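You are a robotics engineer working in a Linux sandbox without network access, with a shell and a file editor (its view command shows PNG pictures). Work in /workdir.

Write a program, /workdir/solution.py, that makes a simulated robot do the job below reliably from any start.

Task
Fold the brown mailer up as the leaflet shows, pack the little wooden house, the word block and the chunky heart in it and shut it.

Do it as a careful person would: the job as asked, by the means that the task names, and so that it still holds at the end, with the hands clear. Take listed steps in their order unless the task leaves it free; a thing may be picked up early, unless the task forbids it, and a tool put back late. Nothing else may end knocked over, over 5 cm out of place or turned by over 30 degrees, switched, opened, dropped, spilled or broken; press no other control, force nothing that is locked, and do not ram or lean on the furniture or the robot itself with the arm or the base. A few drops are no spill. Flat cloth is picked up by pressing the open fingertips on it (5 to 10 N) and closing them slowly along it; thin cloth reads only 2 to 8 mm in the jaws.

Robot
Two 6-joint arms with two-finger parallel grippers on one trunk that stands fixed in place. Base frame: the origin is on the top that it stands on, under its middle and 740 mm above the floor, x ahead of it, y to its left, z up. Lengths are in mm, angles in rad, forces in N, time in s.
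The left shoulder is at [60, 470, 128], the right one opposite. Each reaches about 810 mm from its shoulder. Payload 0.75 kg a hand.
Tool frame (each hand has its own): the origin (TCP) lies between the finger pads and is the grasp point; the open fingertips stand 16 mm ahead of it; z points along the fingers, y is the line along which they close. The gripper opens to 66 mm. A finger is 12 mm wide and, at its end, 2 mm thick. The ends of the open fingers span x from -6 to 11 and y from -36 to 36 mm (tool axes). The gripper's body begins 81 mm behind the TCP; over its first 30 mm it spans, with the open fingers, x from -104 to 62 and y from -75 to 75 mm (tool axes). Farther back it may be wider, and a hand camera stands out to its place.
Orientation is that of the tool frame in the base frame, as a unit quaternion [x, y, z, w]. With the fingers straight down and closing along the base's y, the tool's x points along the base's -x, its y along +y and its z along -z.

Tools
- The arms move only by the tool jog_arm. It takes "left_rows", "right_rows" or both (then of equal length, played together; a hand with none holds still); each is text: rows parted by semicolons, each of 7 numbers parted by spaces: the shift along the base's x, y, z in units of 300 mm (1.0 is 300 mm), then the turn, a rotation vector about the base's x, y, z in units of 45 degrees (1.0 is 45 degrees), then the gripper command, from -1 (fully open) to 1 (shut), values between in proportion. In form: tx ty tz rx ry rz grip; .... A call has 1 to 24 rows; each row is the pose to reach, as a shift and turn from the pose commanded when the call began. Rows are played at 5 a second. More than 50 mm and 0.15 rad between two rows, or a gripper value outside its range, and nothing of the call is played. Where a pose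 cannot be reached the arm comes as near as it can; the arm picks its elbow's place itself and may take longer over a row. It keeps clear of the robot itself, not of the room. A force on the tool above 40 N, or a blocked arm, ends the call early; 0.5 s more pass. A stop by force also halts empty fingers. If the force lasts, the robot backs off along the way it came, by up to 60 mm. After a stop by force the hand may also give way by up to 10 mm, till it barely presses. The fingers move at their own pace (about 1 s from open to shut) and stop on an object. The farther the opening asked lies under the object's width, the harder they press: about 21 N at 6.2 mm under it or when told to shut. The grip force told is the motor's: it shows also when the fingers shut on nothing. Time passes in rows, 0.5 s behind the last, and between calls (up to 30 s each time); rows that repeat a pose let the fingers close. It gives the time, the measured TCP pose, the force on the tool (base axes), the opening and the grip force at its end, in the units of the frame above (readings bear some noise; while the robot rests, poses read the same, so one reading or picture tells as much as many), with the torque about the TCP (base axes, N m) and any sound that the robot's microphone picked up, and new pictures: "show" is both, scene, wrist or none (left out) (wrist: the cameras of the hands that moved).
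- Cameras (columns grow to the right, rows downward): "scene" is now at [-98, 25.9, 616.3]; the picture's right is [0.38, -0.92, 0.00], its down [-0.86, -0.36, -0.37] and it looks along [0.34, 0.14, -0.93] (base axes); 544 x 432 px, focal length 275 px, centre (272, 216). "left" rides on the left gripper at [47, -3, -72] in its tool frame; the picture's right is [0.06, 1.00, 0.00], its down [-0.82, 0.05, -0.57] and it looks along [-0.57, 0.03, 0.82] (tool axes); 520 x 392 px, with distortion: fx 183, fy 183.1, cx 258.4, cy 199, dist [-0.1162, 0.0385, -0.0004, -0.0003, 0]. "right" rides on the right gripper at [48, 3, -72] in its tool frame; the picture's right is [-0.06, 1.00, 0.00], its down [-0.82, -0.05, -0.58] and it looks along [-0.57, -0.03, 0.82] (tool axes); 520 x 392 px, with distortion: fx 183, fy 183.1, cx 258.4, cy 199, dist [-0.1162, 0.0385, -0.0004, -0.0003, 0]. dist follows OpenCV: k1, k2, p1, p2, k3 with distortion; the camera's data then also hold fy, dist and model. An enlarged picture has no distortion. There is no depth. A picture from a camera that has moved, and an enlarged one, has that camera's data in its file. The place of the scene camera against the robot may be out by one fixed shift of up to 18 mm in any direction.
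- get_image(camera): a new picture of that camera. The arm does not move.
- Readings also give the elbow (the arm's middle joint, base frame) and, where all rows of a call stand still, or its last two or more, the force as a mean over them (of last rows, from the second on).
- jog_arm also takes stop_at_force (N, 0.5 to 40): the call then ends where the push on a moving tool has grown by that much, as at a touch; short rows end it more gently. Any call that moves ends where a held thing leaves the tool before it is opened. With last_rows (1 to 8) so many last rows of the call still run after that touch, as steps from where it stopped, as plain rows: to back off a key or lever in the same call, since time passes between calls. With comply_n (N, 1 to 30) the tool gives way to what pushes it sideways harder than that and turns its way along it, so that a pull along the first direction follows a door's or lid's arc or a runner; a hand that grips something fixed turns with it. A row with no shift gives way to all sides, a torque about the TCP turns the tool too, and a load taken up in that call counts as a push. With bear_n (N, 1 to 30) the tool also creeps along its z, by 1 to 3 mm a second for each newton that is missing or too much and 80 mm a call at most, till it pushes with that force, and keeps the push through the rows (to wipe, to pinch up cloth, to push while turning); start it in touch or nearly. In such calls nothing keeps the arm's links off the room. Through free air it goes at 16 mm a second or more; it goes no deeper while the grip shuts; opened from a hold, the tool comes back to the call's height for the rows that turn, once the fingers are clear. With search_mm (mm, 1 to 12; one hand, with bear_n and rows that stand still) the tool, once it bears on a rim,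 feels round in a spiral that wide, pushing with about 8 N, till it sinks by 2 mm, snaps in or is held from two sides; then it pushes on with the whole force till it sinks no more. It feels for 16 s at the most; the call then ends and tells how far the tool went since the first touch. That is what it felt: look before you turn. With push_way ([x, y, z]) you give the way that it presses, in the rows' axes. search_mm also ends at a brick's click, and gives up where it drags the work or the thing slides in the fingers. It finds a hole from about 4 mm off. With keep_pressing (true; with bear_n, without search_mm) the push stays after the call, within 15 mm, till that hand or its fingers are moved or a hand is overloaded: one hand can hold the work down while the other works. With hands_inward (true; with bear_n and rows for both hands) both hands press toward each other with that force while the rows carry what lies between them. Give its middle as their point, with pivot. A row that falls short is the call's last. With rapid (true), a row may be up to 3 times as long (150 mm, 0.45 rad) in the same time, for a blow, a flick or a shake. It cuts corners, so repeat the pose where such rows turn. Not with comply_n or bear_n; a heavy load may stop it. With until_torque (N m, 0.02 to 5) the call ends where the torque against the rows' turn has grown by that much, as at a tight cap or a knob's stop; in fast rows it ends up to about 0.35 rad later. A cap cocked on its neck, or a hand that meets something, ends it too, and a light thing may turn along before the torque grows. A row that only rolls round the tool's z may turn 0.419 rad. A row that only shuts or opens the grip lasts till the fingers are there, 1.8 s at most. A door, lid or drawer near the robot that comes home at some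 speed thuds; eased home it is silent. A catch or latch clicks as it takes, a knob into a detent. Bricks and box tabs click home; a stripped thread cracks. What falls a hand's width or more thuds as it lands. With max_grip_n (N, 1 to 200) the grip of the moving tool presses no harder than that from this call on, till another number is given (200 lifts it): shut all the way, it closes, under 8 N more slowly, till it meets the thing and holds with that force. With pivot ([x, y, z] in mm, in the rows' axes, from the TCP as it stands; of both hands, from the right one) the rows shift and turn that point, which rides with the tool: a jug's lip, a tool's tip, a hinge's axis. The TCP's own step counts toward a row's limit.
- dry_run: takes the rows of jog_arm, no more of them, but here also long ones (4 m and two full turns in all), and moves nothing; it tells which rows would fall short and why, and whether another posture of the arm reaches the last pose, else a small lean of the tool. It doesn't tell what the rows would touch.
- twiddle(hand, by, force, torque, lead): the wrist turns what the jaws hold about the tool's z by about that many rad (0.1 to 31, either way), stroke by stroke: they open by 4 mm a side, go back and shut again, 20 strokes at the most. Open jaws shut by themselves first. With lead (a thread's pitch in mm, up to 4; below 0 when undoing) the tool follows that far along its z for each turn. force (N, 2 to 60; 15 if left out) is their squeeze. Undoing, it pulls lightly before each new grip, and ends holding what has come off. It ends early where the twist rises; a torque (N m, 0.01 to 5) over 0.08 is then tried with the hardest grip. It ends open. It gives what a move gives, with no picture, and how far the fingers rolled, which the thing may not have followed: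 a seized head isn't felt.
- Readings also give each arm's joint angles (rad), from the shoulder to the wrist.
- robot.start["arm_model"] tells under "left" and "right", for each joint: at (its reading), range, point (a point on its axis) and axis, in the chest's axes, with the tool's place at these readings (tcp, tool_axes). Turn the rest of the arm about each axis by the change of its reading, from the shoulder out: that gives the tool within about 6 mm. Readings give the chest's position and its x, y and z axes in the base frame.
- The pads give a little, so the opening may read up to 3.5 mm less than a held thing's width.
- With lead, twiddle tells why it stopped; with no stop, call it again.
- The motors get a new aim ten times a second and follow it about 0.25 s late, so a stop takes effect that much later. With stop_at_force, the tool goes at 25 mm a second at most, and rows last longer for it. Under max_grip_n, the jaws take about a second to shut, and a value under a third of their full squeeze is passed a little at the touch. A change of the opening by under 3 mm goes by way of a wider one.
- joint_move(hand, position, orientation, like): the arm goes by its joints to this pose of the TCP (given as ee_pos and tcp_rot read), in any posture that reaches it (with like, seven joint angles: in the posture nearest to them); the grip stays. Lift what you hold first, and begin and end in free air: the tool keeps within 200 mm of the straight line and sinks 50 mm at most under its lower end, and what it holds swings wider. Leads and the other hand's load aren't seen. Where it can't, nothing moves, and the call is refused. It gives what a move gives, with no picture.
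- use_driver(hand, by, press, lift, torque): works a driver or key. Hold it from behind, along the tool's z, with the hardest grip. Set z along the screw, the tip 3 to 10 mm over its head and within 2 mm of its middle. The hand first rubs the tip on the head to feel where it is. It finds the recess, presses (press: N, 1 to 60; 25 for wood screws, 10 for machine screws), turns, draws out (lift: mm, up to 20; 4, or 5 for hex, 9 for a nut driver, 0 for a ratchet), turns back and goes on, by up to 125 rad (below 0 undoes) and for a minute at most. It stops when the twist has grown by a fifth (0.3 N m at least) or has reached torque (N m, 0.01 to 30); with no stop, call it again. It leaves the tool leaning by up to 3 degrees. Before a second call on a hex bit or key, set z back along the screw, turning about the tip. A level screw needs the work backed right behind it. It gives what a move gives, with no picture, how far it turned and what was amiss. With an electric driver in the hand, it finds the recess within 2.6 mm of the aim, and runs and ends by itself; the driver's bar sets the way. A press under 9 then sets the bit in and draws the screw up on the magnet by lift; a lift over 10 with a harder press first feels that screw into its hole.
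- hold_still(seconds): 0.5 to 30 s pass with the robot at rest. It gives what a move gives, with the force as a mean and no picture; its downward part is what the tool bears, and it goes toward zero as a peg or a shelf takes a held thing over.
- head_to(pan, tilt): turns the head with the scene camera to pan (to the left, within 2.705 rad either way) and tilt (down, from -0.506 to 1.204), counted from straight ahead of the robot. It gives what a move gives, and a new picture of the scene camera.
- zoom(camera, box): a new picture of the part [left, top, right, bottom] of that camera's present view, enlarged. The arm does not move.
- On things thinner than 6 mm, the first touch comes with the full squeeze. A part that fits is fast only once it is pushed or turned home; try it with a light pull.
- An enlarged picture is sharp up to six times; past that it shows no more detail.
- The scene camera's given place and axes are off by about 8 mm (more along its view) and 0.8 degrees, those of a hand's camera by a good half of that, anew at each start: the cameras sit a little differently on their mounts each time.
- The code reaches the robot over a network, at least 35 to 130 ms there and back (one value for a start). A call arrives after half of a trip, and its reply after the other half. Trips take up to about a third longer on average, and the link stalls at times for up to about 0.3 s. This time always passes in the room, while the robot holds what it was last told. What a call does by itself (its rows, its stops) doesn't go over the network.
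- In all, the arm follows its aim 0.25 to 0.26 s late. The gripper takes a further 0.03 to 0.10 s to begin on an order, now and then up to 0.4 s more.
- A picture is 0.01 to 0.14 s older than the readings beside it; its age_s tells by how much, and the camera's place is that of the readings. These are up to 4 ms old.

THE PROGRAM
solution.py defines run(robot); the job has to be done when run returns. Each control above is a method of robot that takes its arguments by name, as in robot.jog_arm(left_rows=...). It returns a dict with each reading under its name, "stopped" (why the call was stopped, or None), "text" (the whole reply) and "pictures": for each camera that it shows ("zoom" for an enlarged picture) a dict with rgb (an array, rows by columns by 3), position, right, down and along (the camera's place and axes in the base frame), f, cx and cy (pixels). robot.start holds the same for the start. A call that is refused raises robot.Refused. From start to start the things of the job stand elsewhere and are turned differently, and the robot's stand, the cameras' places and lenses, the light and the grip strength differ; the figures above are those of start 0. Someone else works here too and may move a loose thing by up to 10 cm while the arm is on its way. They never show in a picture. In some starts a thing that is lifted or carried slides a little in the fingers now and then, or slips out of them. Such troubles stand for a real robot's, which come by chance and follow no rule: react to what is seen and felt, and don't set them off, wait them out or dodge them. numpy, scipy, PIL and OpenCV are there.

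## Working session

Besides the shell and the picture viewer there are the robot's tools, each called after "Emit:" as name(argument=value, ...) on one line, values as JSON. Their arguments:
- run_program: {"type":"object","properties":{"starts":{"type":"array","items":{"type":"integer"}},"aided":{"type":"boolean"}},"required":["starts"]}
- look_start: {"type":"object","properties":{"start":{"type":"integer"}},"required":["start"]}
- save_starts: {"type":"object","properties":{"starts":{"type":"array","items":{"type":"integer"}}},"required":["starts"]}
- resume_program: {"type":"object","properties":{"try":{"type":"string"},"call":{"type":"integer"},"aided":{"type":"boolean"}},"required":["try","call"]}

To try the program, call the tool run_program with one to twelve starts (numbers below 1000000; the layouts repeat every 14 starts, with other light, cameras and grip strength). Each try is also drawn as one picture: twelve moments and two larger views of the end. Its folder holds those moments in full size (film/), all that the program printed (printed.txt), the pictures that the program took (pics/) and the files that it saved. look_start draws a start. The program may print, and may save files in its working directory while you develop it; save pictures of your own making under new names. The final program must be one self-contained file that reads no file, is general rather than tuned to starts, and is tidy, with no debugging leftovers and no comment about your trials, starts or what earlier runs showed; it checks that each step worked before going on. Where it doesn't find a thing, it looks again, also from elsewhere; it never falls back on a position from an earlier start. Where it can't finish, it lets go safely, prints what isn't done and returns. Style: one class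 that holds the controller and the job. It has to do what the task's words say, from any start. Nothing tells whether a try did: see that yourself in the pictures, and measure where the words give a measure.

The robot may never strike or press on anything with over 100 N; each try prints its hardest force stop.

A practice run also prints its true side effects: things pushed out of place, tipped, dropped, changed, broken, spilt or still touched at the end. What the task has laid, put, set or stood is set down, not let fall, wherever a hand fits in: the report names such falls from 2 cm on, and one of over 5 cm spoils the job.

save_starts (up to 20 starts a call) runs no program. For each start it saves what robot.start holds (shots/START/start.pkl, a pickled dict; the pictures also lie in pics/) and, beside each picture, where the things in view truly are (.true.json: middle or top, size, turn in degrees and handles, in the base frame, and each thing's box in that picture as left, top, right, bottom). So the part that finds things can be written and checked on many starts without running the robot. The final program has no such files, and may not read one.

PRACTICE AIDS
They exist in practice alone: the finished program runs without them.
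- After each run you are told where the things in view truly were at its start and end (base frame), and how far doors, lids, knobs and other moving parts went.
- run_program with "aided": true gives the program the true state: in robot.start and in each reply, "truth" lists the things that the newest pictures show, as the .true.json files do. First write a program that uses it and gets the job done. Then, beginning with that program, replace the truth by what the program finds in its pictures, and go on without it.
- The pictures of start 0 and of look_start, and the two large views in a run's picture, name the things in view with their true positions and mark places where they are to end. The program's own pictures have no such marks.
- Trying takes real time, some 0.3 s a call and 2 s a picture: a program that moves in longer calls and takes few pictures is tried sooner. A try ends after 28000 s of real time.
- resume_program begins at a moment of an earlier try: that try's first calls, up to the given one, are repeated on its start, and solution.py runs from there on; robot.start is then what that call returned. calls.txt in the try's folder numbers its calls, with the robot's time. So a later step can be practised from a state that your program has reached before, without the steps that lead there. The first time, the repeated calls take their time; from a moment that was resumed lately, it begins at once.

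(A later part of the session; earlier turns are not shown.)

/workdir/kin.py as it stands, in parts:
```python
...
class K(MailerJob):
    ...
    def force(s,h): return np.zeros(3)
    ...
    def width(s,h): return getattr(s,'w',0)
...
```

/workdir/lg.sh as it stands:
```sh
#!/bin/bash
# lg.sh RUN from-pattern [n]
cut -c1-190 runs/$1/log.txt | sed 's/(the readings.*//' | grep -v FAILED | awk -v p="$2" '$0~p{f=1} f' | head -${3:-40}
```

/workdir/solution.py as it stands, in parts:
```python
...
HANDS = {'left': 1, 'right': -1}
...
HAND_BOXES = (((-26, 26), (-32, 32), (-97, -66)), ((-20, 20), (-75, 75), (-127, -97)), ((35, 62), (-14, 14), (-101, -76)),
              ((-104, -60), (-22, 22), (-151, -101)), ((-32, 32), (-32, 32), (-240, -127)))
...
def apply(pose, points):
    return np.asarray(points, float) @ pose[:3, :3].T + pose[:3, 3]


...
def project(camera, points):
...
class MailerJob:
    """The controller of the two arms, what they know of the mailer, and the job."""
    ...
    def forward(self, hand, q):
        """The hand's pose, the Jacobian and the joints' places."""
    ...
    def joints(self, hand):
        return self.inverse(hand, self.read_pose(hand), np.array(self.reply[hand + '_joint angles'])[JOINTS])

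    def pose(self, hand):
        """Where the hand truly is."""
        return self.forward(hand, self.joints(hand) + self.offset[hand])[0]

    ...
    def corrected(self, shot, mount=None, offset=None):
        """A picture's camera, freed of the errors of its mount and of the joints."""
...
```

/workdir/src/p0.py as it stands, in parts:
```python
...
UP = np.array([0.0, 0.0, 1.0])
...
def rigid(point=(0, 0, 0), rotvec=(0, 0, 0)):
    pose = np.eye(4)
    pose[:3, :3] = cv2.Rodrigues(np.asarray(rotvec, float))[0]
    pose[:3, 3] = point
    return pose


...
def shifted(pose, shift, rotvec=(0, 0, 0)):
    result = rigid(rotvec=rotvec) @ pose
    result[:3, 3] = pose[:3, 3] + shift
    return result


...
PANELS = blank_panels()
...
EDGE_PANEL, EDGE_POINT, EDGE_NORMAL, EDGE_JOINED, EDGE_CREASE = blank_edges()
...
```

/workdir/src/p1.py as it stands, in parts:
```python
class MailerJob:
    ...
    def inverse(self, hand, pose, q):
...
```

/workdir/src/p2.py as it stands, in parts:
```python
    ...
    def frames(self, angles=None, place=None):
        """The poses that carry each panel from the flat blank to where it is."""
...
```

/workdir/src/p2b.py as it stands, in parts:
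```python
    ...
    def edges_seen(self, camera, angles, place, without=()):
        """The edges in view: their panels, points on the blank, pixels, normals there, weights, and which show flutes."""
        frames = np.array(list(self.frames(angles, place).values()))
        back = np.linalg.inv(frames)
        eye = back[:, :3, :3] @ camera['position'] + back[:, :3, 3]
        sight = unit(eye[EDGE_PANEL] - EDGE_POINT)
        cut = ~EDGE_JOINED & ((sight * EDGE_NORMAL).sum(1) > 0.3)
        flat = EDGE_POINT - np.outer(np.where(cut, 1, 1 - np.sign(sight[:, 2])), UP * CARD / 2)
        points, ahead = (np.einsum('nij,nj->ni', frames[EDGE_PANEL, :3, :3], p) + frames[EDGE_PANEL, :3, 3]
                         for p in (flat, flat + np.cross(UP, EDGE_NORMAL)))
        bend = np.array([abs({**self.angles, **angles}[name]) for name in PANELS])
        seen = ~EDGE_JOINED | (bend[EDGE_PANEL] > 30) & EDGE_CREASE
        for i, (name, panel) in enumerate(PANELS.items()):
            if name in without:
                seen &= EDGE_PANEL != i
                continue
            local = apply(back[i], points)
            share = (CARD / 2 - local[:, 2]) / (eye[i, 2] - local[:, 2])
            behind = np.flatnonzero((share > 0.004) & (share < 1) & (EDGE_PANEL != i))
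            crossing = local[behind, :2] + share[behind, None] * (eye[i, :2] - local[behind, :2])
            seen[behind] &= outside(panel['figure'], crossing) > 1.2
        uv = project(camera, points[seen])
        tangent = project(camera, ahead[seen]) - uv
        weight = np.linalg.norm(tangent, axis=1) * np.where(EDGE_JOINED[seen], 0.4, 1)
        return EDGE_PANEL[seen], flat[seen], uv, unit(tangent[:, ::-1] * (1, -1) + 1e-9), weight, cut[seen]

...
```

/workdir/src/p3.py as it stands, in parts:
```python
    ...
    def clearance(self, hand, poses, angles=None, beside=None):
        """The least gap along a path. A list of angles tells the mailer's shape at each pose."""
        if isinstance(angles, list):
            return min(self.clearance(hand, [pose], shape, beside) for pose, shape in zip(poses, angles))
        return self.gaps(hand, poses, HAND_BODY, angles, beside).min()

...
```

```bash
cd /workdir && ./lg.sh 059_start27 "^move_mailer" 70
```

```text
move_mailer right #105 t=182 real=125
  #120 SEEN 0.89 2s [200. -68.] -111 FW=88 | ERR [-0. -0.] -0 
raise_back right #120 t=215 real=149
   #150 dwell: moved [-13.2  -5.3] 1.4 BW=100 FW=80 e+b=14
  #161 SEEN 0.84 5s [200. -53.] -110 BW=54 FW=80 e+b=11 e-b=4 i-=5 w+=4 | ERR [ 0. -0.] -0 w+=4
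bend_back right #161 t=309 real=222
   #180 dwell: moved [-1.2 -2. ] -0.6 BW=148 FW=80 e+b=-28 e-b=-28
  #191 SEEN 0.83 5s [199. -48.] -110 BW=88 e+b=-12 e-b=-12 w+=1 | ERR [ 0. -0.] -0 
fold_back_ear left #191 t=377 real=272
   #209 dwell: moved [-1.7 -0.9] -0.5 BW=87 FW=80 e-b=147 w-=162
  #222 SEEN 0.79 8s [199. -47.] -111 e-b=87 | ERR [ 1. -0.] -0 
fold_back_ear right #222 t=446 real=330
   tight right 1.2/-1
   #242 dwell: moved [-89.8   9.1] -30.6 BW=73 FW=80 e+b=21 e-b=87 lid=-2 w+=18 w-=96
  #256 SEEN 0.78 33s [254.  48.] -155 BW=73 e+b=21 t-=-0 w+=16 | ERR [-0. -1.] -0 w-=-85
move_mailer right #256 t=522 real=406
   tight right 0.8/-6
  #267 SEEN 0.75 8s [200. -69.] -111 FW=88 i-=8 | ERR [ 1. -1.] -1 
fold_back_ear right #267 t=565 real=429
   tight right 1.2/-5
   #286 dwell: moved [-87.8  20.4] -31.8 BW=76 FW=88 e+b=23 w-=96
  #300 SEEN 0.79 45s [260.  16.] -150 FW=82 | ERR [-0. -1.] -0 
move_mailer right #300 t=640 real=516
   tight right 0.3/-10
  #314 SEEN 0.80 15s [199. -68.] -111 FW=88 | ERR [-0. -1.] -0 
fold_back_ear right #314 t=688 real=546
   tight right 1.2/2
   #331 dwell: moved [-89.4  21.4] -29.6 FW=88 w-=96
  #345 SEEN 0.80 40s [260.  14.] -148 FW=83 | ERR [-0. -1.] -0 
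move_mailer right #345 t=765 real=628
  #358 SEEN 0.77 11s [197. -72.] -111 FW=88 | ERR [ 0. -1.] -0 
fold_back_ear right #358 t=813 real=654
   tight right 1.2/2
   #377 dwell: moved [-87.   16.9] -32.0 FW=88 w-=96
  #391 SEEN 0.77 30s [260.  21.] -152 FW=82 | ERR [-0. -1.] -0 
move_mailer right #391 t=889 real=725
   tight right 0.4/-5
  #405 SEEN 0.75 8s [198. -72.] -111 FW=88 | ERR [ 1. -1.] -0 
fold_back_ear right #405 t=934 real=749
   tight right 1.2/3
   #423 dwell: moved [-87.   19.6] -31.9 FW=88 w-=96
  #437 SEEN 0.80 26s [261.  19.] -149 FW=82 | ERR [-0. -1.] 0 w-=-85
end #437 t=1009 real=815
```

```bash
cd /workdir && ./lg.sh 059_start14 "." 150 | cut -c1-150
```

```text
adjust 15 0.44
gauge [-4.3  0.3  0. ] 0.0
scoop_front right #54 t=82 real=54
   #71 dwell: moved [5.2 6.7] -1.2 FW=4
  #79 SEEN 0.97 1s [138. -36.] 80 FW=4 | ERR [-0. -0.] 0 
scoop_front right #79 t=125 real=88
   #96 dwell: moved [ 4.  -1.4] 0.3 FW=50
  #104 SEEN 0.94 1s [141. -31.] 80 FW=21 | ERR [-0. -0.] -0 
bend_front right #104 t=165 real=118
   #119 dwell: moved [2.1 3.3] -1.2 FW=147 e+f=-28 e-f=-28
  #127 SEEN 0.93 2s [139. -28.] 79 FW=76 e+f=-13 e-f=-13 | ERR [-0. -1.] 0 
move_mailer right #127 t=212 real=158
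  #142 SEEN 0.84 2s [214. -18.] -170 FW=87 e-b=3 | ERR [-0. -0.] -0 
move_mailer left #142 t=242 real=178
  #154 SEEN 0.97 2s [215. -17.] -90 FW=86 | ERR [ 0. -0.] 0 
raise_back right #154 t=268 real=195
   #181 dwell: moved [-8.7 -2.3] -0.3 BW=103 FW=70 e+b=10
  #191 SEEN 0.88 9s [214.  -6.] -91 BW=56 FW=69 e+b=7 lid=-2 tuck=3 | ERR [ 1. -0.] 0 
bend_front right #191 t=354 real=269
   #209 dwell: moved [0.1 0.4] -0.0 BW=54 FW=148 e+f=-32 e-f=-32
  #221 SEEN 0.91 4s [214.  -5.] -90 BW=53 FW=86 e+f=-16 e-b=4 e-f=-15 lid=1 tuck=6 | ERR [ 0. -0.] 0 
bend_back right #221 t=432 real=324
   #242 dwell: moved [-1.9 -1.7] -0.3 BW=151 e+b=-38 e-b=-38 e-f=-16
  #251 SEEN 0.91 5s [212.  -1.] -91 BW=89 e+b=-18 e-b=-18 tuck=1 | ERR [ 1. -1.] -0 
fold_back_ear left #251 t=493 real=374
   tight left 0.6/2
   #270 dwell: moved [ 0.7 -2. ] 0.5 BW=87 e-b=146 e-f=-16
  #283 SEEN 0.93 3s [211.  -2.] -90 e-b=86 | ERR [ 0. -0.] -0 
fold_back_ear right #283 t=569 real=431
   tight right 0.6/1
   #304 dwell: moved [-3.  -0.3] 0.4 BW=89 e+b=142 e-b=86
  #317 SEEN 0.94 4s [210.   1.] -90 e+b=84 | ERR [ 0. -0.] -0 
fold_front_ear left #317 t=645 real=488
   #335 dwell: moved [0.2 0.3] -0.1 BW=88 e+b=84 e-f=141
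  #345 SEEN 0.92 5s [211.   0.] -90 e-f=84 | ERR [ 0. -0.] -0 
fold_front_ear right #345 t=708 real=538
   #362 dwell: moved [-2.1 -0.6] 0.1 BW=88 e+f=139 e-f=83
  #372 SEEN 0.92 5s [210.   3.] -90 e+f=83 | ERR [ 0. -0.] -0 
raise_side left #372 t=766 real=584
   #390 dwell: moved [-0.4 -1.1] 0.0 BW=86 FW=90 e+f=82 e-b=90 e-f=90 i-=10 o-=90 t-=73
   >> 397 right hand out of reach, approached as far as the arm can: row 1 (row 1: the arm can't take that pose from this posture; short by 0.0 mm and
  #402 SEEN 0.90 6s [210.   2.] -90 i-=17 o-=51 t-=26 | ERR [ 1. -1.] -0 i-=15 t-=-15 t-:41
lock_side left #402 t=840 real=643
   >> 421 stopped in row 3 (left hand): the held thing left the tool; the commanded pose is now the measured one
   >> 429 heard: click, click
  #441 SEEN 0.90 4s [212.  -2.] -91 i-=90 o-=89 t-=90 | ERR [ 0. -1.] -0  t-:80
seat_side left #441 t=928 real=712
   #447 dwell: moved [-0.7 -0.5] -0.0 BW=86 FW=90 e+f=82 e-f=89 i-=94 t-=86
   #450 dwell: moved [-1.2 -1. ] 0.1 tilt2 BW=86 FW=90 e+f=82 e-f=89 i-=85 t-=95
  #456 SEEN 0.90 4s [211.   2.] -91 o-=89 | ERR [ 0. -1.] 0  t-:95
raise_side right #456 t=953 real=732
   #476 dwell: moved [-2.8 -1.4] 0.0 FW=90 e+b=90 e+f=90 e-f=89 i+=9 o+=90 t+=74
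   >> 483 left hand out of reach, approached as far as the arm can: row 1 (row 1: the arm can't take that pose from this posture; short by 0.0 mm and 
  #488 SEEN 0.90 2s [210.   4.] -90 e+f=87 i+=17 o+=52 t+=27 | ERR [ 1. -1.] -0 i+=15 t+=-15 t+:42
move_mailer right #488 t=1022 real=789
   tight right 1.2/23
  #500 SEEN 0.90 1s [216. -16.] -89 FW=90 i+=14 t+=31 | ERR [ 1. -0.] -0 
lock_side right #500 t=1047 real=803
   >> 521 stopped in row 3 (right hand): the held thing left the tool; the commanded pose is now the measured one
  #539 SEEN 0.89 2s [216. -11.] -89 i+=90 o+=89 t+=89 | ERR [ 1. -0.] 0 e+b=-5 t+:79
seat_side right #539 t=1127 real=865
   >> 545 heard: click, click
   #548 dwell: moved [-0.4 -0.6] -0.1 BW=86 FW=91 i+=96 t+=85
   #551 dwell: moved [ 0.4 -0.5] -0.3 tilt2 BW=86 FW=91 i+=85 t+=95
  #557 SEEN 0.89 2s [216. -14.] -89 o+=89 | ERR [ 1. -0.] 0 e+b=-5 t+:95
  #558 SEEN 0.88 2s [216. -14.] -89  | ERR [ 1. -0.] 0 e+b=-5
pack chunky heart #559 t=1152 real=884
   locate heart 150 [ 20. 289.  21.] 16 err [-1. -5. -0.] tilt0
   locate heart 110 [ 20. 293.  21.] 14 err [-0. -1. -0.] tilt0
   locate heart 16 [200. 136.  85.] -86 err [ 0. -1. -0.] tilt0
  #583 SEEN 0.89 1s [216. -15.] -89  | ERR [ 1. -0.] 0 e+b=-5
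   locate heart 75 [  2. -12.  19.] -86 err [-1. -0. -0.] tilt0
pack little wooden house #584 t=1198 real=912
   locate house 150 [100. 299.  21.] 0 err [-0. -3. -0.] tilt0
   locate house 110 [100. 301.  21.] 0 err [-0. -1. -0.] tilt0
   locate house 16 None  
  #605 SEEN 0.89 1s [214. -10.] -90  | ERR [ 1. -0.] -0 e+b=-5
   locate heart 75 [  2. -12.  19.] -86 err [-1.  0. -0.] tilt0
   locate house 75 [-44.  11.  19.] -90 err [-1. -1. -0.] tilt0
pack word block #606 t=1238 real=937
   locate block 150 [178. 306.  21.] 178 err [-3. -4. -0.] tilt0
   locate block 110 [180. 309.  21.] -178 err [-0. -1. -0.] tilt0
   locate block 16 [228. 138.  85.] 92 err [ 1. -1.  2.] tilt1
  #630 SEEN 0.87 1s [214. -15.] -88  | ERR [ 1. -0.] -0 e+b=-4
   locate heart 75 [ -8. -12.  19.] -86 err [-2. -0. -0.] tilt0
   locate house 75 [-48.  11.  19.] -94 err [-1. -0. -0.] tilt0
   locate block 75 [47. 13. 19.] 90 err [-1.  0. -0.] tilt0
crease_tuck right #631 t=1281 real=964
   #647 dwell: moved [-1.8  0.4] 0.7 BW=86 e-f=90 lid=5 tuck=108
  #663 SEEN 0.93 2s [215. -13.] -87 lid=1 tuck=63 | ERR [ 1. -0.] 0 e+b=-4
fold_wing right #663 t=1353 real=1026
   #693 dwell: moved [-2.3 -0. ] -0.0 tilt2 e-f=90 lid=-4 tuck=63 w+=155
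  #712 SEEN 0.91 1s [216. -10.] -87 BW=92 w+=92 | ERR [ 1. -0.] -0 e+b=-4
fold_wing left #712 t=1438 real=1097
   #739 dwell: moved [ 1.2 -1.3] -0.3 tilt3 lid=-3 w-=150
  #756 SEEN 0.91 1s [215. -13.] -87 w-=88 | ERR [ 1. -0.] -0 e+b=-4
tuck_in right #756 t=1507 real=1164
   >> 783 stopped in row 1 (right hand): the held thing left the tool; the commanded pose is now the measured one
   >> 785 stopped in row 1 (right hand): the held thing left the tool; the commanded pose is now the measured one
  #809 SEEN 0.70 30s [214. -11.] -87 i+=94 lid=55 tuck=101 | ERR [0. 0.] 0 e+b=-4
tuck_in right #809 t=1568 real=1256
   tight right 1.2/5
  #853 SEEN 0.84 2s [214. -10.] -87 lid=85 tuck=119 | ERR [0. 0.] -0 e+b=-4
press_lid right #853 t=1648 real=1316
   #859 dwell: moved [ 1.6 -0.5] 0.2 BW=91 e-f=89 lid=91 tuck=88
  #864 SEEN 0.82 2s [213. -13.] -87 FW=88 lid=90 tuck=84 | ERR [1. 1.] 0 e+b=-4
end #864 t=1674 real=1335
```

```bash
cd /workdir && ls runs/059_start27/pics | sed -n '20,60p' | tr '\n' ' '; cat mont.py; cat kin.py
```

```text
026_left.png 030_left.json 030_left.png 034_left.json 034_left.png 040_right.json 040_right.png 044_right.json 044_right.png 047_right.json 047_right.png 051_right.json 051_right.png 055_right.json 055_right.png 059_right.json 059_right.png 063_right.json 063_right.png 066_scene.json 066_scene.png 085_zoom.json 085_zoom.png 095_zoom.json 095_zoom.png 118_zoom.json 118_zoom.png 130_zoom.json 130_zoom.png 147_zoom.json 147_zoom.png 182_zoom.json 182_zoom.png 194_zoom.json 194_zoom.png 216_zoom.json 216_zoom.png 228_zoom.json 228_zoom.png 248_zoom.json 248_zoom.png import sys,glob
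from PIL import Image,ImageDraw
out=sys.argv[1]; cols=int(sys.argv[2]); fs=sys.argv[3:]
ims=[Image.open(f).convert('RGB') for f in fs]
w=max(i.width for i in ims); h=max(i.height for i in ims)
W=Image.new('RGB',(w*cols,h*((len(ims)+cols-1)//cols)))
for j,(f,im) in enumerate(zip(fs,ims)):
    ImageDraw.Draw(im).text((3,3),f.split('/')[-1],fill=(255,255,0))
    W.paste(im,(w*(j%cols),h*(j//cols)))
if W.width>1640: W=W.resize((1640,W.height*1640//W.width),Image.LANCZOS)
W.save(out)
"""Offline reach / clearance tester: runs the whole job without the robot. kin.py LAYOUT..."""
import pickle, json, sys, numpy as np, solution as S
from solution import *
class R:
    start=pickle.load(open('/workdir/shots/2/start.pkl','rb'))
    class Refused(Exception): pass
EDGE={0:320,1:385,2:360,3:295,4:375,5:370,6:335,7:275,8:300,9:385,10:-80,11:340,12:280,13:290}
class K(MailerJob):
    loud=False
    def __init__(s,lay=2):
        s.q=None; super().__init__(R); s.q=1
        d=json.load(open(f'/workdir/shots/{lay}/pics/000_scene.true.json')); d=d if isinstance(d,list) else d['things']; T={t['name']:t for t in d}
        m=T['brown mailer']; s.place=rigid((*m['centre'][:2],0),UP*np.radians(m['yaw']))
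        s.things={k:rigid((*T[k]['centre'][:2],21),UP*np.radians(T[k]['yaw']+(0 if k[0]=='l' else 90))) for k in THINGS}
        s.tray_middle=s.things['little wooden house'][:3,3].copy(); a=unit(s.things['word block'][:2,3]-s.things['chunky heart'][:2,3]); b=a[::-1]*(1,-1)
        s.tray=convex([s.tray_middle[:2]+a*130*i+b*75*k for i in SIDES for k in SIDES]); e=EDGE[lay]
        s.void=convex([(e,-2000),(e,2000),(np.sign(e)*2000,0)]); s.leaflet=np.linalg.inv(s.place@rigid((0,270,0))); s.inside={}
        for h in HANDS: s.park(h)
    def joints(s,h): return s.wanted[h] if s.q else super().joints(h)
    def check_stop(s,h): pass
    def play(s,aims):
        s.reply={**s.reply,"stopped":None}
        for h,p in aims.items(): s.aim[h]=p[-1][:6]; s.opening[h]=p[-1][6]
    def swing_to(s,h,q): s.aim[h]=s.wanted[h]=q; s.check(h)
    def send(s,h,q): pass
    def check(s,h):
        l=s.model[h]['range']; q=s.wanted[h]
        if np.minimum(q-l[:,0],l[:,1]-q).min()<0.05: print(f' !limit {h[0]}',np.degrees(q).round().astype(int).tolist(),end='')
    def move(s,h,*a,**k): super().move(h,*a,**k); s.check(h)
    def dwell(s,*a): pass
    def force(s,h): return np.zeros(3)
    def look(s,*a):
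        pass
    def width(s,h): return getattr(s,'w',0)
    def hand_shot(s,h): pass
    def corrected(s,c): pass
    def find_thing(s,n): s.w=2*THINGS[n]['outline'][:,0].max(); return s.things[n]
    def locate(s,c,n,*a,held=False): return None if held else s.things[n]
    def contents(s): return dict(s.inside)
    def pack(s,n,o): super().pack(n,o); s.inside[n]=THINGS[n]['outline']+s.free_slot(n,o)
    def easiest(s,hand,*paths,**k):
        try: p=super().easiest(hand,*paths,**k)
        except Failed:
            print(' UNREACH',hand[0],[(round(float(min(9,s.posture(hand,[x@turn(UP,h) for x in p])[0])),1),round(s.clearance(hand,[x@turn(UP,h) for x in p],k.get('angles')))) for p in paths for h in (0,np.pi)],end=''); raise
        a,b=s.posture(hand,p)[0],s.clearance(hand,p,k.get('angles'),k.get('beside'))
        if a>0.8 or b<6 or s.loud: print(f' [{s.now} {hand[0]} {a:.1f}/{b:.0f}]',end='')
        return p
    def attempt(s,step,*a):
        s.now=step.__name__+':'+a[0][0]
        try: step(*a)
        except Failed as e:
            print(' FAILED',s.now,end='')
            for h in HANDS: s.park(h)
        if step.__name__=='move_mailer': print(f' ->({s.place[0,3]:.0f},{s.place[1,3]:.0f},{np.degrees(heading(s.place)):.0f})',end='')
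if __name__=='__main__':
    for lay in map(int,sys.argv[1:]):
        j=K(lay); print(lay,':',end='')
        try: j.work_through(j.box_steps); j.pack_things(); j.work_through(j.lid_steps)
        except Failed as e: print(' GAVE UP',e,end='')
        print(flush=True)
```

```bash
cd /workdir && P=runs/059_start27/pics; python3 mont.py v/a.png 3 $P/066_scene.png $P/216_zoom.png $P/228_zoom.png $P/248_zoom.png $(ls $P/*zoom.png | sed -n '11,12p')
```

```text
(no output)
```

View /workdir/v/a.png

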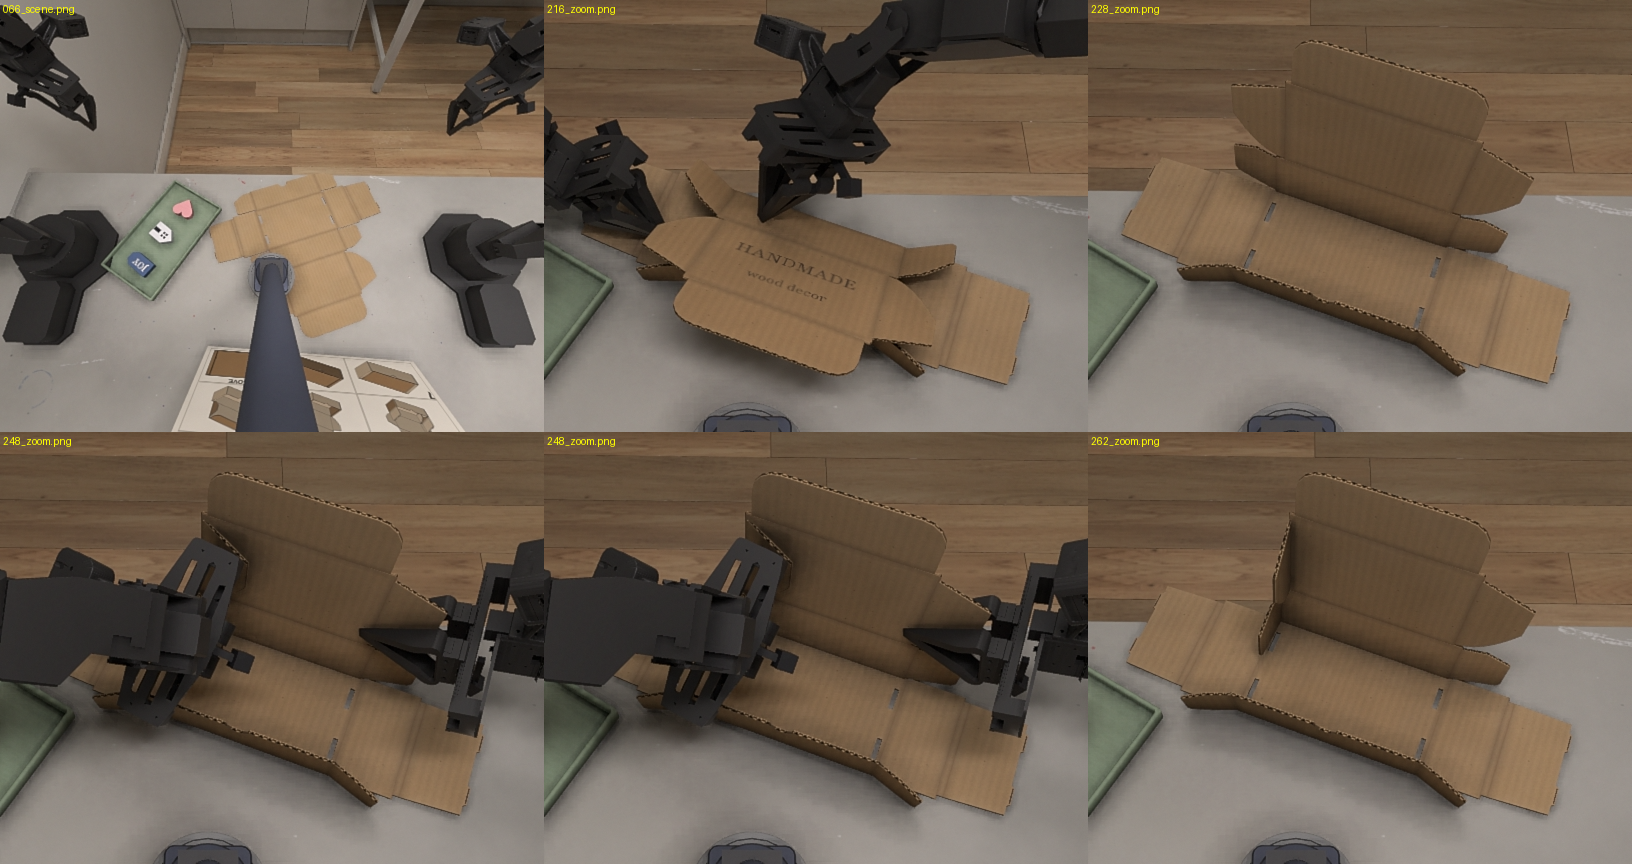

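```bash
cd /workdir && cat > ov.py <<'E'
"""ov.py RUN call pic : overlay hand model on a picture, print gaps along the calls"""
import sys,pickle,glob,json,re,numpy as np,cv2
from solution import *
class R:
    start=pickle.load(open('/workdir/shots/2/start.pkl','rb'))
    class Refused(Exception): pass
def load(run,n):
    ck=max(int(f.split('/')[-1][:-4]) for f in glob.glob(f'runs/{run}/ck/*.pkl') if int(f.split('/')[-1][:-4])<=n)
    j=MailerJob(R); d,_,j.truth=pickle.load(open(f'runs/{run}/ck/{ck}.pkl','rb')); j.__dict__.update(d); return j
def replies(run):
    out={}
    for b in open(f'runs/{run}/replies.txt').read().split('--- ')[1:]:
        n=int(b.split()[0]); d={'head':b.split('\n')[0]}
        for l in b.split('\n')[1:]:
            m=re.match(r'((?:left|right)_[a-z_ ]+): (.*)',l)
            if m:
                try: d[m[1]]=json.loads(m[2])
                except Exception: pass
        out[n]=d
    return out
def draw(im,cam,pts,col,k):
    uv=(project(cam,np.array(pts))*k).astype(int)
    for a,b in zip(uv[::2],uv[1::2]): cv2.line(im,tuple(a),tuple(b),col,1,cv2.LINE_AA)
def box_lines(box):
    c=np.array(list(itertools.product(*box)),float); return [c[i] for a in range(8) for b in range(a) if bin(a^b).count('1')==1 for i in (a,b)]
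def picture(j,run,pic,k=2):
    f=f'runs/{run}/pics/{pic}'; c=json.load(open(f+'.json')); c={a:np.array(b) if isinstance(b,list) else b for a,b in c.items()}
    c=j.corrected(('scene',c,j.view)); im=cv2.resize(cv2.imread(f+'.png'),None,fx=k,fy=k,interpolation=cv2.INTER_CUBIC)
    im=(255*(im/255.)**0.6).astype(np.uint8)
    return im,c
if __name__=='__main__':
    run,n,pic=sys.argv[1],int(sys.argv[2]),sys.argv[3]
    j=load(run,n); Rp=replies(run); 
    while 'left_ee_pos' not in Rp[n]: n-=1
    j.reply=Rp[n]; im,c=picture(j,run,pic)
    for h in HANDS:
        for box in HAND_BOXES: draw(im,c,apply(j.pose(h),box_lines(box)),(0,255,0),2)
        q=j.joints(h)+j.offset[h]; p=j.forward(h,q)[2]; draw(im,c,[p[2],p[4]],(255,255,0),2)
    cv2.imwrite('v/a.png',im)
E
python3 ov.py 059_start27 209 248_zoom; cat runs/059_start27/pics/248_zoom.json | head -c 600
```

```text
{"position": [-93.2, -0.1, 616.0], "right": [-0.001, -1.0, 0.0], "down": [-0.9298, 0.0009, -0.368], "along": [0.368, -0.0004, -0.9298], "f": 687.8, "cx": 209.3, "cy": 301.3, "age_s": 0.017}
```

View /workdir/v/a.png

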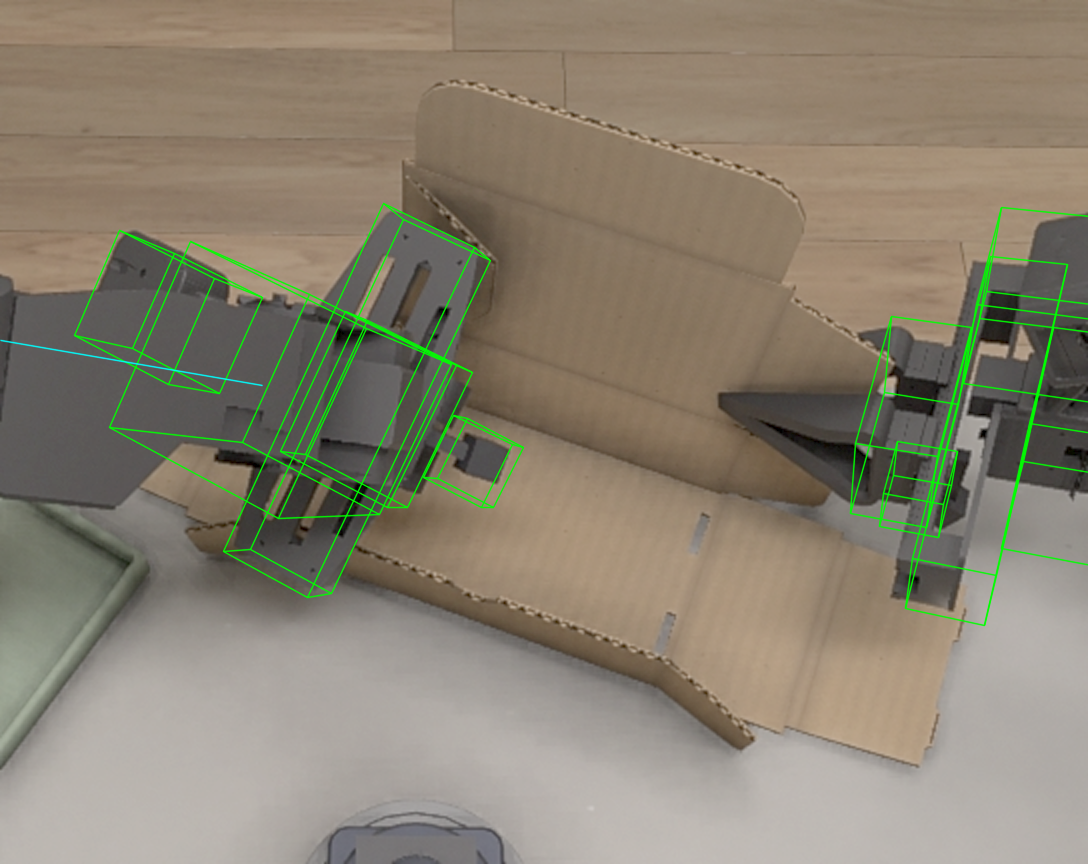

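```bash
cd /workdir && ./lg.sh 059_start19 "^pack chunky" 22; echo; ./lg.sh 059_start18 "^pack chunky" 40; python3 - <<'E'
import json
d=json.load(open('shots/2/pics/000_scene.true.json')); d=d if isinstance(d,list) else d['things']
for t in d:
    if t['name'] in('brown mailer','word block','chunky heart','little wooden house') or 'inside' in json.dumps(t): print(json.dumps(t)[:700])
E
```

```text
pack chunky heart #508 t=1023 real=763
   locate heart 150 [295. 319.  21.] -168 err [-3. -3.  0.] tilt0
   locate heart 110 [297. 323.  21.] -166 err [-1.  1.  0.] tilt0
   locate heart 16 [198. 134.  86.] 86 err [ 1. -0. -0.] tilt1
  #532 SEEN 0.91 1s [217. -18.] -89  | ERR [ 1. -0.] 0 e-b=-4
   locate heart 75 [ -9. -16.  19.] -46 err [-3.  7.  0.] tilt0
pack little wooden house #533 t=1064 real=787
   locate house 150 [217. 313.  21.] 180 err [ 0. -1.  0.] tilt0
   locate house 110 [217. 314.  21.] 178 err [ 0. -0.  0.] tilt0
   locate house 16 None  
  #565 SEEN -1.00 24s [ 137. -124.] -36 FW=93 e-b=77 w-=-3 | ERR [-2. -6.] -5 lid=-4
end #565 t=1113 real=841

pack chunky heart #548 t=1166 real=863
   locate heart 150 [-12. 304.  21.] -2 err [-0. -4.  0.] tilt0
   locate heart 110 [-14. 307.  21.] 0 err [-2. -1.  0.] tilt0
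   locate heart 16 [191. 124.  84.] -88 err [-1. -0. -0.] tilt0
  #575 SEEN 0.92 1s [202. -26.] -90  | ERR [ 1. -0.] 0 
   locate heart 75 [  1. -11.  19.] -90 err [-1. -0.  0.] tilt0
pack little wooden house #576 t=1214 real=892
   locate house 150 [ 68. 292.  21.] -14 err [-0. -4.  0.] tilt0
   locate house 110 [ 67. 294.  21.] -14 err [-2. -2.  0.] tilt0
   locate house 16 [215. 123.  86.] -92 err [-3. -1. -0.] tilt1
  #597 SEEN 0.92 1s [200. -22.] -93  | ERR [ 1. -0.] 0 
   locate heart 75 [ 13. -10.  19.] -94 err [-2.  0.  0.] tilt0
   locate house 75 [-44.  13.  19.] -92 err [-2. -1.  0.] tilt0
pack word block #598 t=1254 real=919
   #599 failed: moved [-0.1 -0.8] -0.2 
  #600 SEEN 0.91 1s [200. -22.] -93  | ERR [ 1. -0.] 0 
   locate heart 75 [ 13. -10.  19.] -94 err [-1.  0.  0.] tilt0
   locate house 75 [-45.  13.  19.] -92 err [-2. -1.  0.] tilt0
pack chunky heart #601 t=1254 real=921
   locate heart 150 None  
   locate heart 150 [189. -34.  19.] -94 err [-2.  0.  0.] tilt0
   locate heart 110 [190. -34.  19.] -94 err [-1.  1.  0.] tilt0
   locate heart 16 [ 181. -171.   85.] -92 err [0. 0. 0.] tilt0
  #623 SEEN 0.91 1s [200. -22.] -93  | ERR [ 1. -0.] 0 
   locate heart 75 [ 19. -17.  19.] 38 err [-4. -6.  0.] tilt0
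   locate house 75 [-45.  13.  19.] -92 err [-2. -1.  0.] tilt0
pack word block #624 t=1296 real=946
   locate block 150 [145. 280.  21.] 166 err [-3. -4.  0.] tilt0
   locate block 110 [146. 282.  21.] 166 err [-2. -1.  0.] tilt0
   locate block 16 [226. 128.  84.] 88 err [-1.  0. -0.] tilt1
  #647 SEEN 0.90 6s [208.  23.] -86  | ERR [1. 0.] 0 e-f=-4
   locate heart 75 [ 12. -26.  19.] 38 err [-1. -8.  0.] tilt0
   locate house 75 [-61. -25.  19.] -86 err [-2. -1.  0.] tilt0
   locate block 75 [51.  8. 19.] 70 err [-2. -0.  0.] tilt0
pack little wooden house #648 t=1341 real=983
   locate house 150 None  
   locate house 150 [179.  82.  19.] -86 err [-2. -1.  0.] tilt0
   tight left 1.0/13
   locate house 110 [180.  82.  19.] -86 err [-1. -1.  0.] tilt0
   >> 659 left hand out of reach, approached as far as the arm can: row 1 (row 1: the arm would meet the robot's body; short by 6.0 mm and 0.017 rad)
{"name": "brown mailer", "centre": [222.0, -42.0, 2.0], "size": [181.0, 105.0, 3.0], "yaw": 91.0, "tilt": 0, "foot_top_z": [0.0, 3.0], "box": [321, 189, 405, 257]}
{"name": "little wooden house", "centre": [217.0, 343.0, 13.0], "size": [38.0, 56.0, 16.0], "yaw": -102.0, "tilt": 0, "foot_top_z": [5.0, 21.0], "box": [220, 146, 240, 166]}
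{"name": "brown mailer inside", "top": [218.0, -42.0, 3.0], "size": [137.0, 78.0], "yaw": 91.0}
{"name": "word block", "centre": [209.0, 264.0, 13.0], "size": [60.0, 34.0, 16.0], "yaw": 169.0, "tilt": 0, "foot_top_z": [5.0, 21.0], "box": [246, 157, 268, 180]}
{"name": "chunky heart", "centre": [225.0, 424.0, 13.0], "size": [50.0, 45.0, 16.0], "yaw": -178.0, "tilt": 0, "foot_top_z": [5.0, 21.0], "box": [203, 133, 220, 150]}
```

```bash
cd /workdir && cat > tr.py <<'E'
"""tr.py RUN from to hand: tip path in the mailer's frame"""
import sys
from ov import *
np.set_printoptions(precision=0,suppress=True,linewidth=200)
run,a,b,h=sys.argv[1],int(sys.argv[2]),int(sys.argv[3]),sys.argv[4]
j=load(run,a); Rp=replies(run); I=np.linalg.inv(j.place)
for n in range(a,b+1):
    if h+'_ee_pos' in Rp.get(n,{}) and (h in Rp[n]['head']):
        j.reply=Rp[n]; P=I@j.pose(h)
        print(n,Rp[n]['head'].split()[1][:5],'tip',P[:3,3],'z',(P[:3,2]*100),'y',P[:3,1]*100,'F',I[:3,:3]@j.force(h),'w',j.width(h),'gap',round(j.clearance(h,[j.pose(h)])))
E
python3 tr.py 059_start19 545 558 left; ls runs/059_start19/pics | tail -22 | grep png | tr '\n' ' '
```

```text
545 jog_a tip [-298.    7.   39.] z [-24. -35. -91.] y [-83.  56.  -1.] F [-5. -3.  0.] w 37.2 gap 67
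546 jog_a tip [-162.   13.   38.] z [ -9.  41. -91.] y [98. 19. -1.] F [ 8.  1. -2.] w 37.2 gap 45
547 jog_a tip [-150.   11.   71.] z [ -1.  42. -91.] y [100.  -1.  -1.] F [-0.  0. -4.] w 37.2 gap 52
550 jog_a tip [-53.  15.  77.] z [-19.  42. -89.] y [ 98.   0. -20.] F [-8.  0. -2.] w 37.2 gap 35
551 jog_a tip [-50.  15.  76.] z [-19.  42. -89.] y [ 98.  -0. -21.] F [-9. -1. -2.] w 37.2 gap 35
552 jog_a tip [-49.  15.  24.] z [-18.  43. -88.] y [ 98.  -0. -21.] F [ 2. -0.  3.] w 37.2 gap 25
553 jog_a tip [-49.  14.  10.] z [-19.  43. -88.] y [ 98.  -0. -21.] F [ 3. -2. 10.] w 37.2 gap 13
554 jog_a tip [-49.  14.  10.] z [-19.  43. -88.] y [ 98.  -0. -21.] F [-0. -0.  0.] w 43.5 gap 12
555 jog_a tip [-49.  14.  70.] z [-19.  42. -88.] y [ 98.   0. -21.] F [-1.  0. -4.] w 43.5 gap 36
556 jog_a tip [-88. -26. 171.] z [-19.  42. -89.] y [ 98.  -0. -21.] F [-1. -0. -3.] w 43.5 gap 98
557 jog_a tip [-384.   62.  200.] z [   0.    0. -100.] y [-90.  43.   0.] F [3. 4. 3.] w 43.5 gap 221
558 joint tip [-386.   62.  200.] z [   0.    0. -100.] y [-91.  42.   0.] F [3. 5. 2.] w 43.5 gap 222
589_zoom.png 590_zoom.png 596_left.png 605_left.png 616_zoom.png 617_zoom.png 618_zoom.png 619_zoom.png 620_zoom.png 621_zoom.png 622_zoom.png 
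```

```bash
cd /workdir && P=runs/059_start19/pics; python3 mont.py v/a.png 3 $P/590_zoom.png $P/605_left.png $P/617_zoom.png; ls runs/059_start19/film
```

```text
00_0s.png
01_39s.png
02_84s.png
03_122s.png
04_176s.png
05_247s.png
06_396s.png
07_561s.png
08_691s.png
09_806s.png
10_1000s.png
11_1128s.png
```

View /workdir/v/a.png

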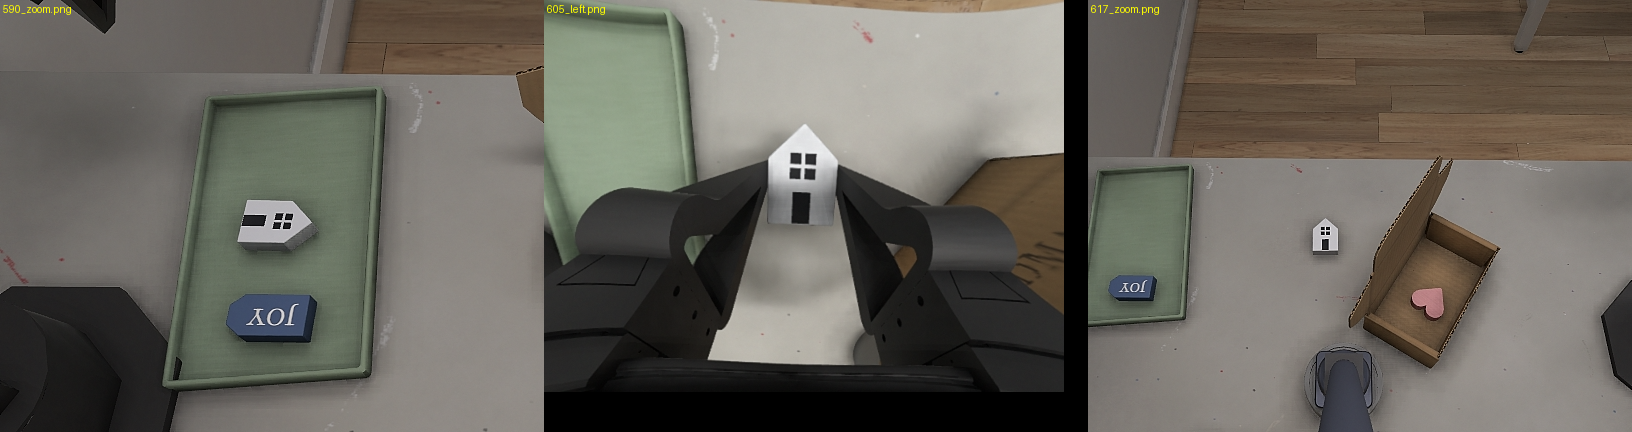

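```bash
cd /workdir && cat > tr.py <<'E'
"""tr.py RUN from to hand: tip path in the mailer's frame, least gap over the rows"""
import sys,ast
from ov import *
np.set_printoptions(precision=0,suppress=True,linewidth=200)
def fine(j,h,P,q,w):
    fr=np.array(list(j.frames().values()))[EDGE_PANEL]; pts=np.einsum('nij,nj->ni',fr[:,:3,:3],EDGE_POINT-UP*1.5)+fr[:,:3,3]
    loc=apply(np.linalg.inv(P),pts); out=[]
    boxes=list(HAND_BOXES)+[((-14,14),(w/2+1,w/2+15),(-66,-30)),((-14,14),(-w/2-15,-w/2-1),(-66,-30))]
    for k,b in enumerate(boxes):
        b=np.array(b,float); d=np.abs(loc-b.mean(1))-(b[:,1]-b[:,0])/2; d=np.linalg.norm(np.maximum(d,0),axis=1)+np.minimum(d.max(1),0)
        out.append((round(d.min()),k,list(PANELS)[EDGE_PANEL[d.argmin()]]))
    a,b=j.forward(h,q)[2][[2,4]]; t=np.clip((pts-a)@(b-a)/((b-a)@(b-a)),0,1); d=np.linalg.norm(pts-a-t[:,None]*(b-a),axis=1)-40
    out.append((round(d.min()),'arm',list(PANELS)[EDGE_PANEL[d.argmin()]]))
    return min(out,key=lambda x:x[0])
run,a,b,h=sys.argv[1],int(sys.argv[2]),int(sys.argv[3]),sys.argv[4]
j=load(run,a); Rp=replies(run); I=np.linalg.inv(j.place)
m=a-1
while h+'_ee_pos' not in Rp[m]: m-=1
j.reply=Rp[m]
for n in range(a,b+1):
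    if h+'_ee_pos' not in Rp.get(n,{}): continue
    kw=ast.literal_eval(Rp[n]['head'].split(' ',2)[2]); P0=j.pose(h)@rigid((0,0,-16)); q=j.joints(h)+j.offset[h]; j.reply=Rp[n]
    if h+'_rows' in kw:
        gs=[]
        for i,r in enumerate(kw[h+'_rows'].split(';')):
            r=np.array(r.split(),float); P=shifted(P0,r[:3]*300,r[3:6]*np.pi/4)@rigid((0,0,16)); q=j.inverse(h,P,q); gs.append((fine(j,h,P,q,33*(1-r[6])),i,apply(I,P[:3,3])))
        P=I@j.pose(h)
        print(n,len(gs),'tip',P[:3,3],'z',(P[:3,2]*100),'F',I[:3,:3]@j.force(h),'w',j.width(h),'min',*min(gs,key=lambda g:g[0][0]))
E
python3 tr.py 059_start19 533 548 left; python3 tr.py 059_start18 624 640 left
```

```text
535 16 tip [-365.    8.  129.] z [ 42.  -1. -91.] F [1. 4. 2.] w 51.9 min (225, 6, ('wing', -1)) 8 [-375.   29.  156.]
536 3 tip [-366.    7.   83.] z [ 42.  -1. -91.] F [-0. -0.  3.] w 51.9 min (221, 2, ('wing', -1)) 2 [-366.    8.   80.]
537 1 tip [-365.    6.   82.] z [ 42.  -2. -91.] F [-2. -2.  1.] w 51.9 min (222, 2, ('wing', -1)) 0 [-365.    9.   86.]
538 1 tip [-365.    8.   84.] z [ 42.  -1. -91.] F [ 0. -0. -5.] w 51.9 min (223, 2, ('wing', -1)) 0 [-365.    9.   88.]
541 3 tip [-341.   10.   37.] z [ 42.  -2. -91.] F [-0.  1.  3.] w 51.9 min (194, 2, ('wing', -1)) 2 [-342.    4.   25.]
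542 1 tip [-340.    8.   32.] z [ 42.  -2. -91.] F [-1.  0.  4.] w 51.9 min (194, 2, ('wing', -1)) 0 [-341.    8.   34.]
543 4 tip [-331.    5.   12.] z [ 42.  -3. -91.] F [-0.  1.  4.] w 51.9 min (185, 2, ('wing', -1)) 3 [-332.    7.   12.]
544 2 tip [-331.    5.   11.] z [ 42.  -3. -91.] F [-1.  2.  6.] w 37.2 min (184, 2, ('wing', -1)) 0 [-331.    5.   12.]
545 24 tip [-298.    7.   39.] z [-24. -35. -91.] F [-5. -3.  0.] w 37.2 min (80, 1, ('wing', -1)) 23 [-293.    6.   44.]
546 24 tip [-162.   13.   38.] z [ -9.  41. -91.] F [ 8.  1. -2.] w 37.2 min (-10, 3, ('wing', -1)) 6 [-259.    7.   38.]
547 4 tip [-150.   11.   71.] z [ -1.  42. -91.] F [-0.  0. -4.] w 37.2 min (24, 2, ('wing', -1)) 1 [-151.   14.   39.]
626 11 tip [-266.  -79.  128.] z [-42.   8. -91.] F [-5. -1. -1.] w 48.1 min (98, 3, ('wing', -1)) 7 [-292.  -41.  143.]
627 3 tip [-266.  -79.   83.] z [-42.   8. -91.] F [ 1. -0.  3.] w 48.1 min (82, 3, ('outer', -1)) 2 [-269.  -80.   80.]
630 3 tip [-293.  -73.   32.] z [-42.   7. -91.] F [2. 1. 2.] w 48.1 min (69, 3, ('outer', -1)) 2 [-293.  -72.   31.]
631 4 tip [-299.  -72.   12.] z [-42.   8. -90.] F [2. 1. 3.] w 48.1 min (70, 3, ('outer', -1)) 0 [-295.  -73.   27.]
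632 2 tip [-301.  -72.   11.] z [-42.   8. -90.] F [3. 0. 5.] w 33.0 min (68, 3, ('outer', -1)) 0 [-299.  -72.   12.]
633 22 tip [-152.   16.   74.] z [ -0.  42. -91.] F [-1. -0. -4.] w 33.0 min (20, 2, ('wing', -1)) 19 [-148.   23.   45.]
636 12 tip [50.  9. 78.] z [ 19.  42. -89.] F [-10.  -1.  -2.] w 33.0 min (12, 2, 'lid') 11 [52. 16. 73.]
637 1 tip [53. 10. 78.] z [ 19.  42. -89.] F [-10.  -2.  -2.] w 33.0 min (17, 2, 'lid') 0 [51. 13. 77.]
638 1 tip [54. 14. 77.] z [ 19.  43. -88.] F [3. 1. 3.] w 33.0 min (17, 2, 'lid') 0 [50. 13. 75.]
639 1 tip [50. 13. 72.] z [ 18.  42. -89.] F [ 6.  1. -0.] w 33.0 min (20, 2, 'lid') 0 [52. 12. 82.]
640 7 tip [53. 14. 23.] z [ 20.  42. -88.] F [2. 0. 3.] w 33.0 min (12, 0, ('wall', -1)) 6 [51. 14. 11.]
```

```bash
cd /workdir && python3 tr.py 059_start18 641 647 left; ./lg.sh 059_start17 "^pack word" 14; 
```

```text
641 4 tip [53. 15. 18.] z [ 20.  43. -88.] F [-3. -1. 11.] w 32.8 min (9, 0, ('wall', -1)) 3 [51. 12.  7.]
642 20 tip [52. 12.  7.] z [ 19.  42. -89.] F [-0. -0.  3.] w 39.5 min (5, 5, ('top', 1)) 17 [53. 15. 18.]
643 9 tip [51. 12. 71.] z [ 18.  42. -89.] F [-2. -1. -4.] w 39.9 min (10, 5, ('inner', 1)) 0 [58. 13. 41.]
644 10 tip [-134.   12.  133.] z [ 19.  42. -89.] F [ 6.  0. -0.] w 39.9 min (18, 2, 'tuck') 0 [29. 11. 71.]
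645 22 tip [-396.   45.  199.] z [  -0.   -0. -100.] F [2. 5. 1.] w 39.9 min (43, 5, ('wing', -1)) 0 [-147.   22.  136.]
pack word block #516 t=1105 real=823
   locate block 150 [ 31. 315.  21.] -20 err [ 1. -2.  0.] tilt0
   locate block 110 [ 31. 318.  21.] -20 err [1. 0. 0.] tilt0
   locate block 16 [211. 133.  84.] -96 err [ 1. -1. -1.] tilt1
  #538 SEEN 0.88 1s [179. -18.] -88  | ERR [ 1. -1.] -0 e-b=-6
   locate heart 75 [-11.  -7.  19.] -82 err [-2.  0.  0.] tilt0
   locate house 75 [-45.  20.  19.] 94 err [ 2. -0.  0.] tilt0
   locate block 75 [48. 12. 19.] -90 err [-1. -1.  0.] tilt0
crease_tuck right #539 t=1148 real=852
   #556 dwell: moved [-2.8 -0.4] 0.8 tilt1 BW=90 e-f=90 i-=85 lid=3 tuck=108
  #572 SEEN 0.90 2s [180. -15.] -87 lid=1 tuck=63 | ERR [ 1. -1.] -0 e-b=-6
move_mailer right #572 t=1225 real=915
   tight right 1.0/-3
   >> 576 stopped in row 4 (right hand): the force on the tool passed its limit at 45 N 
```

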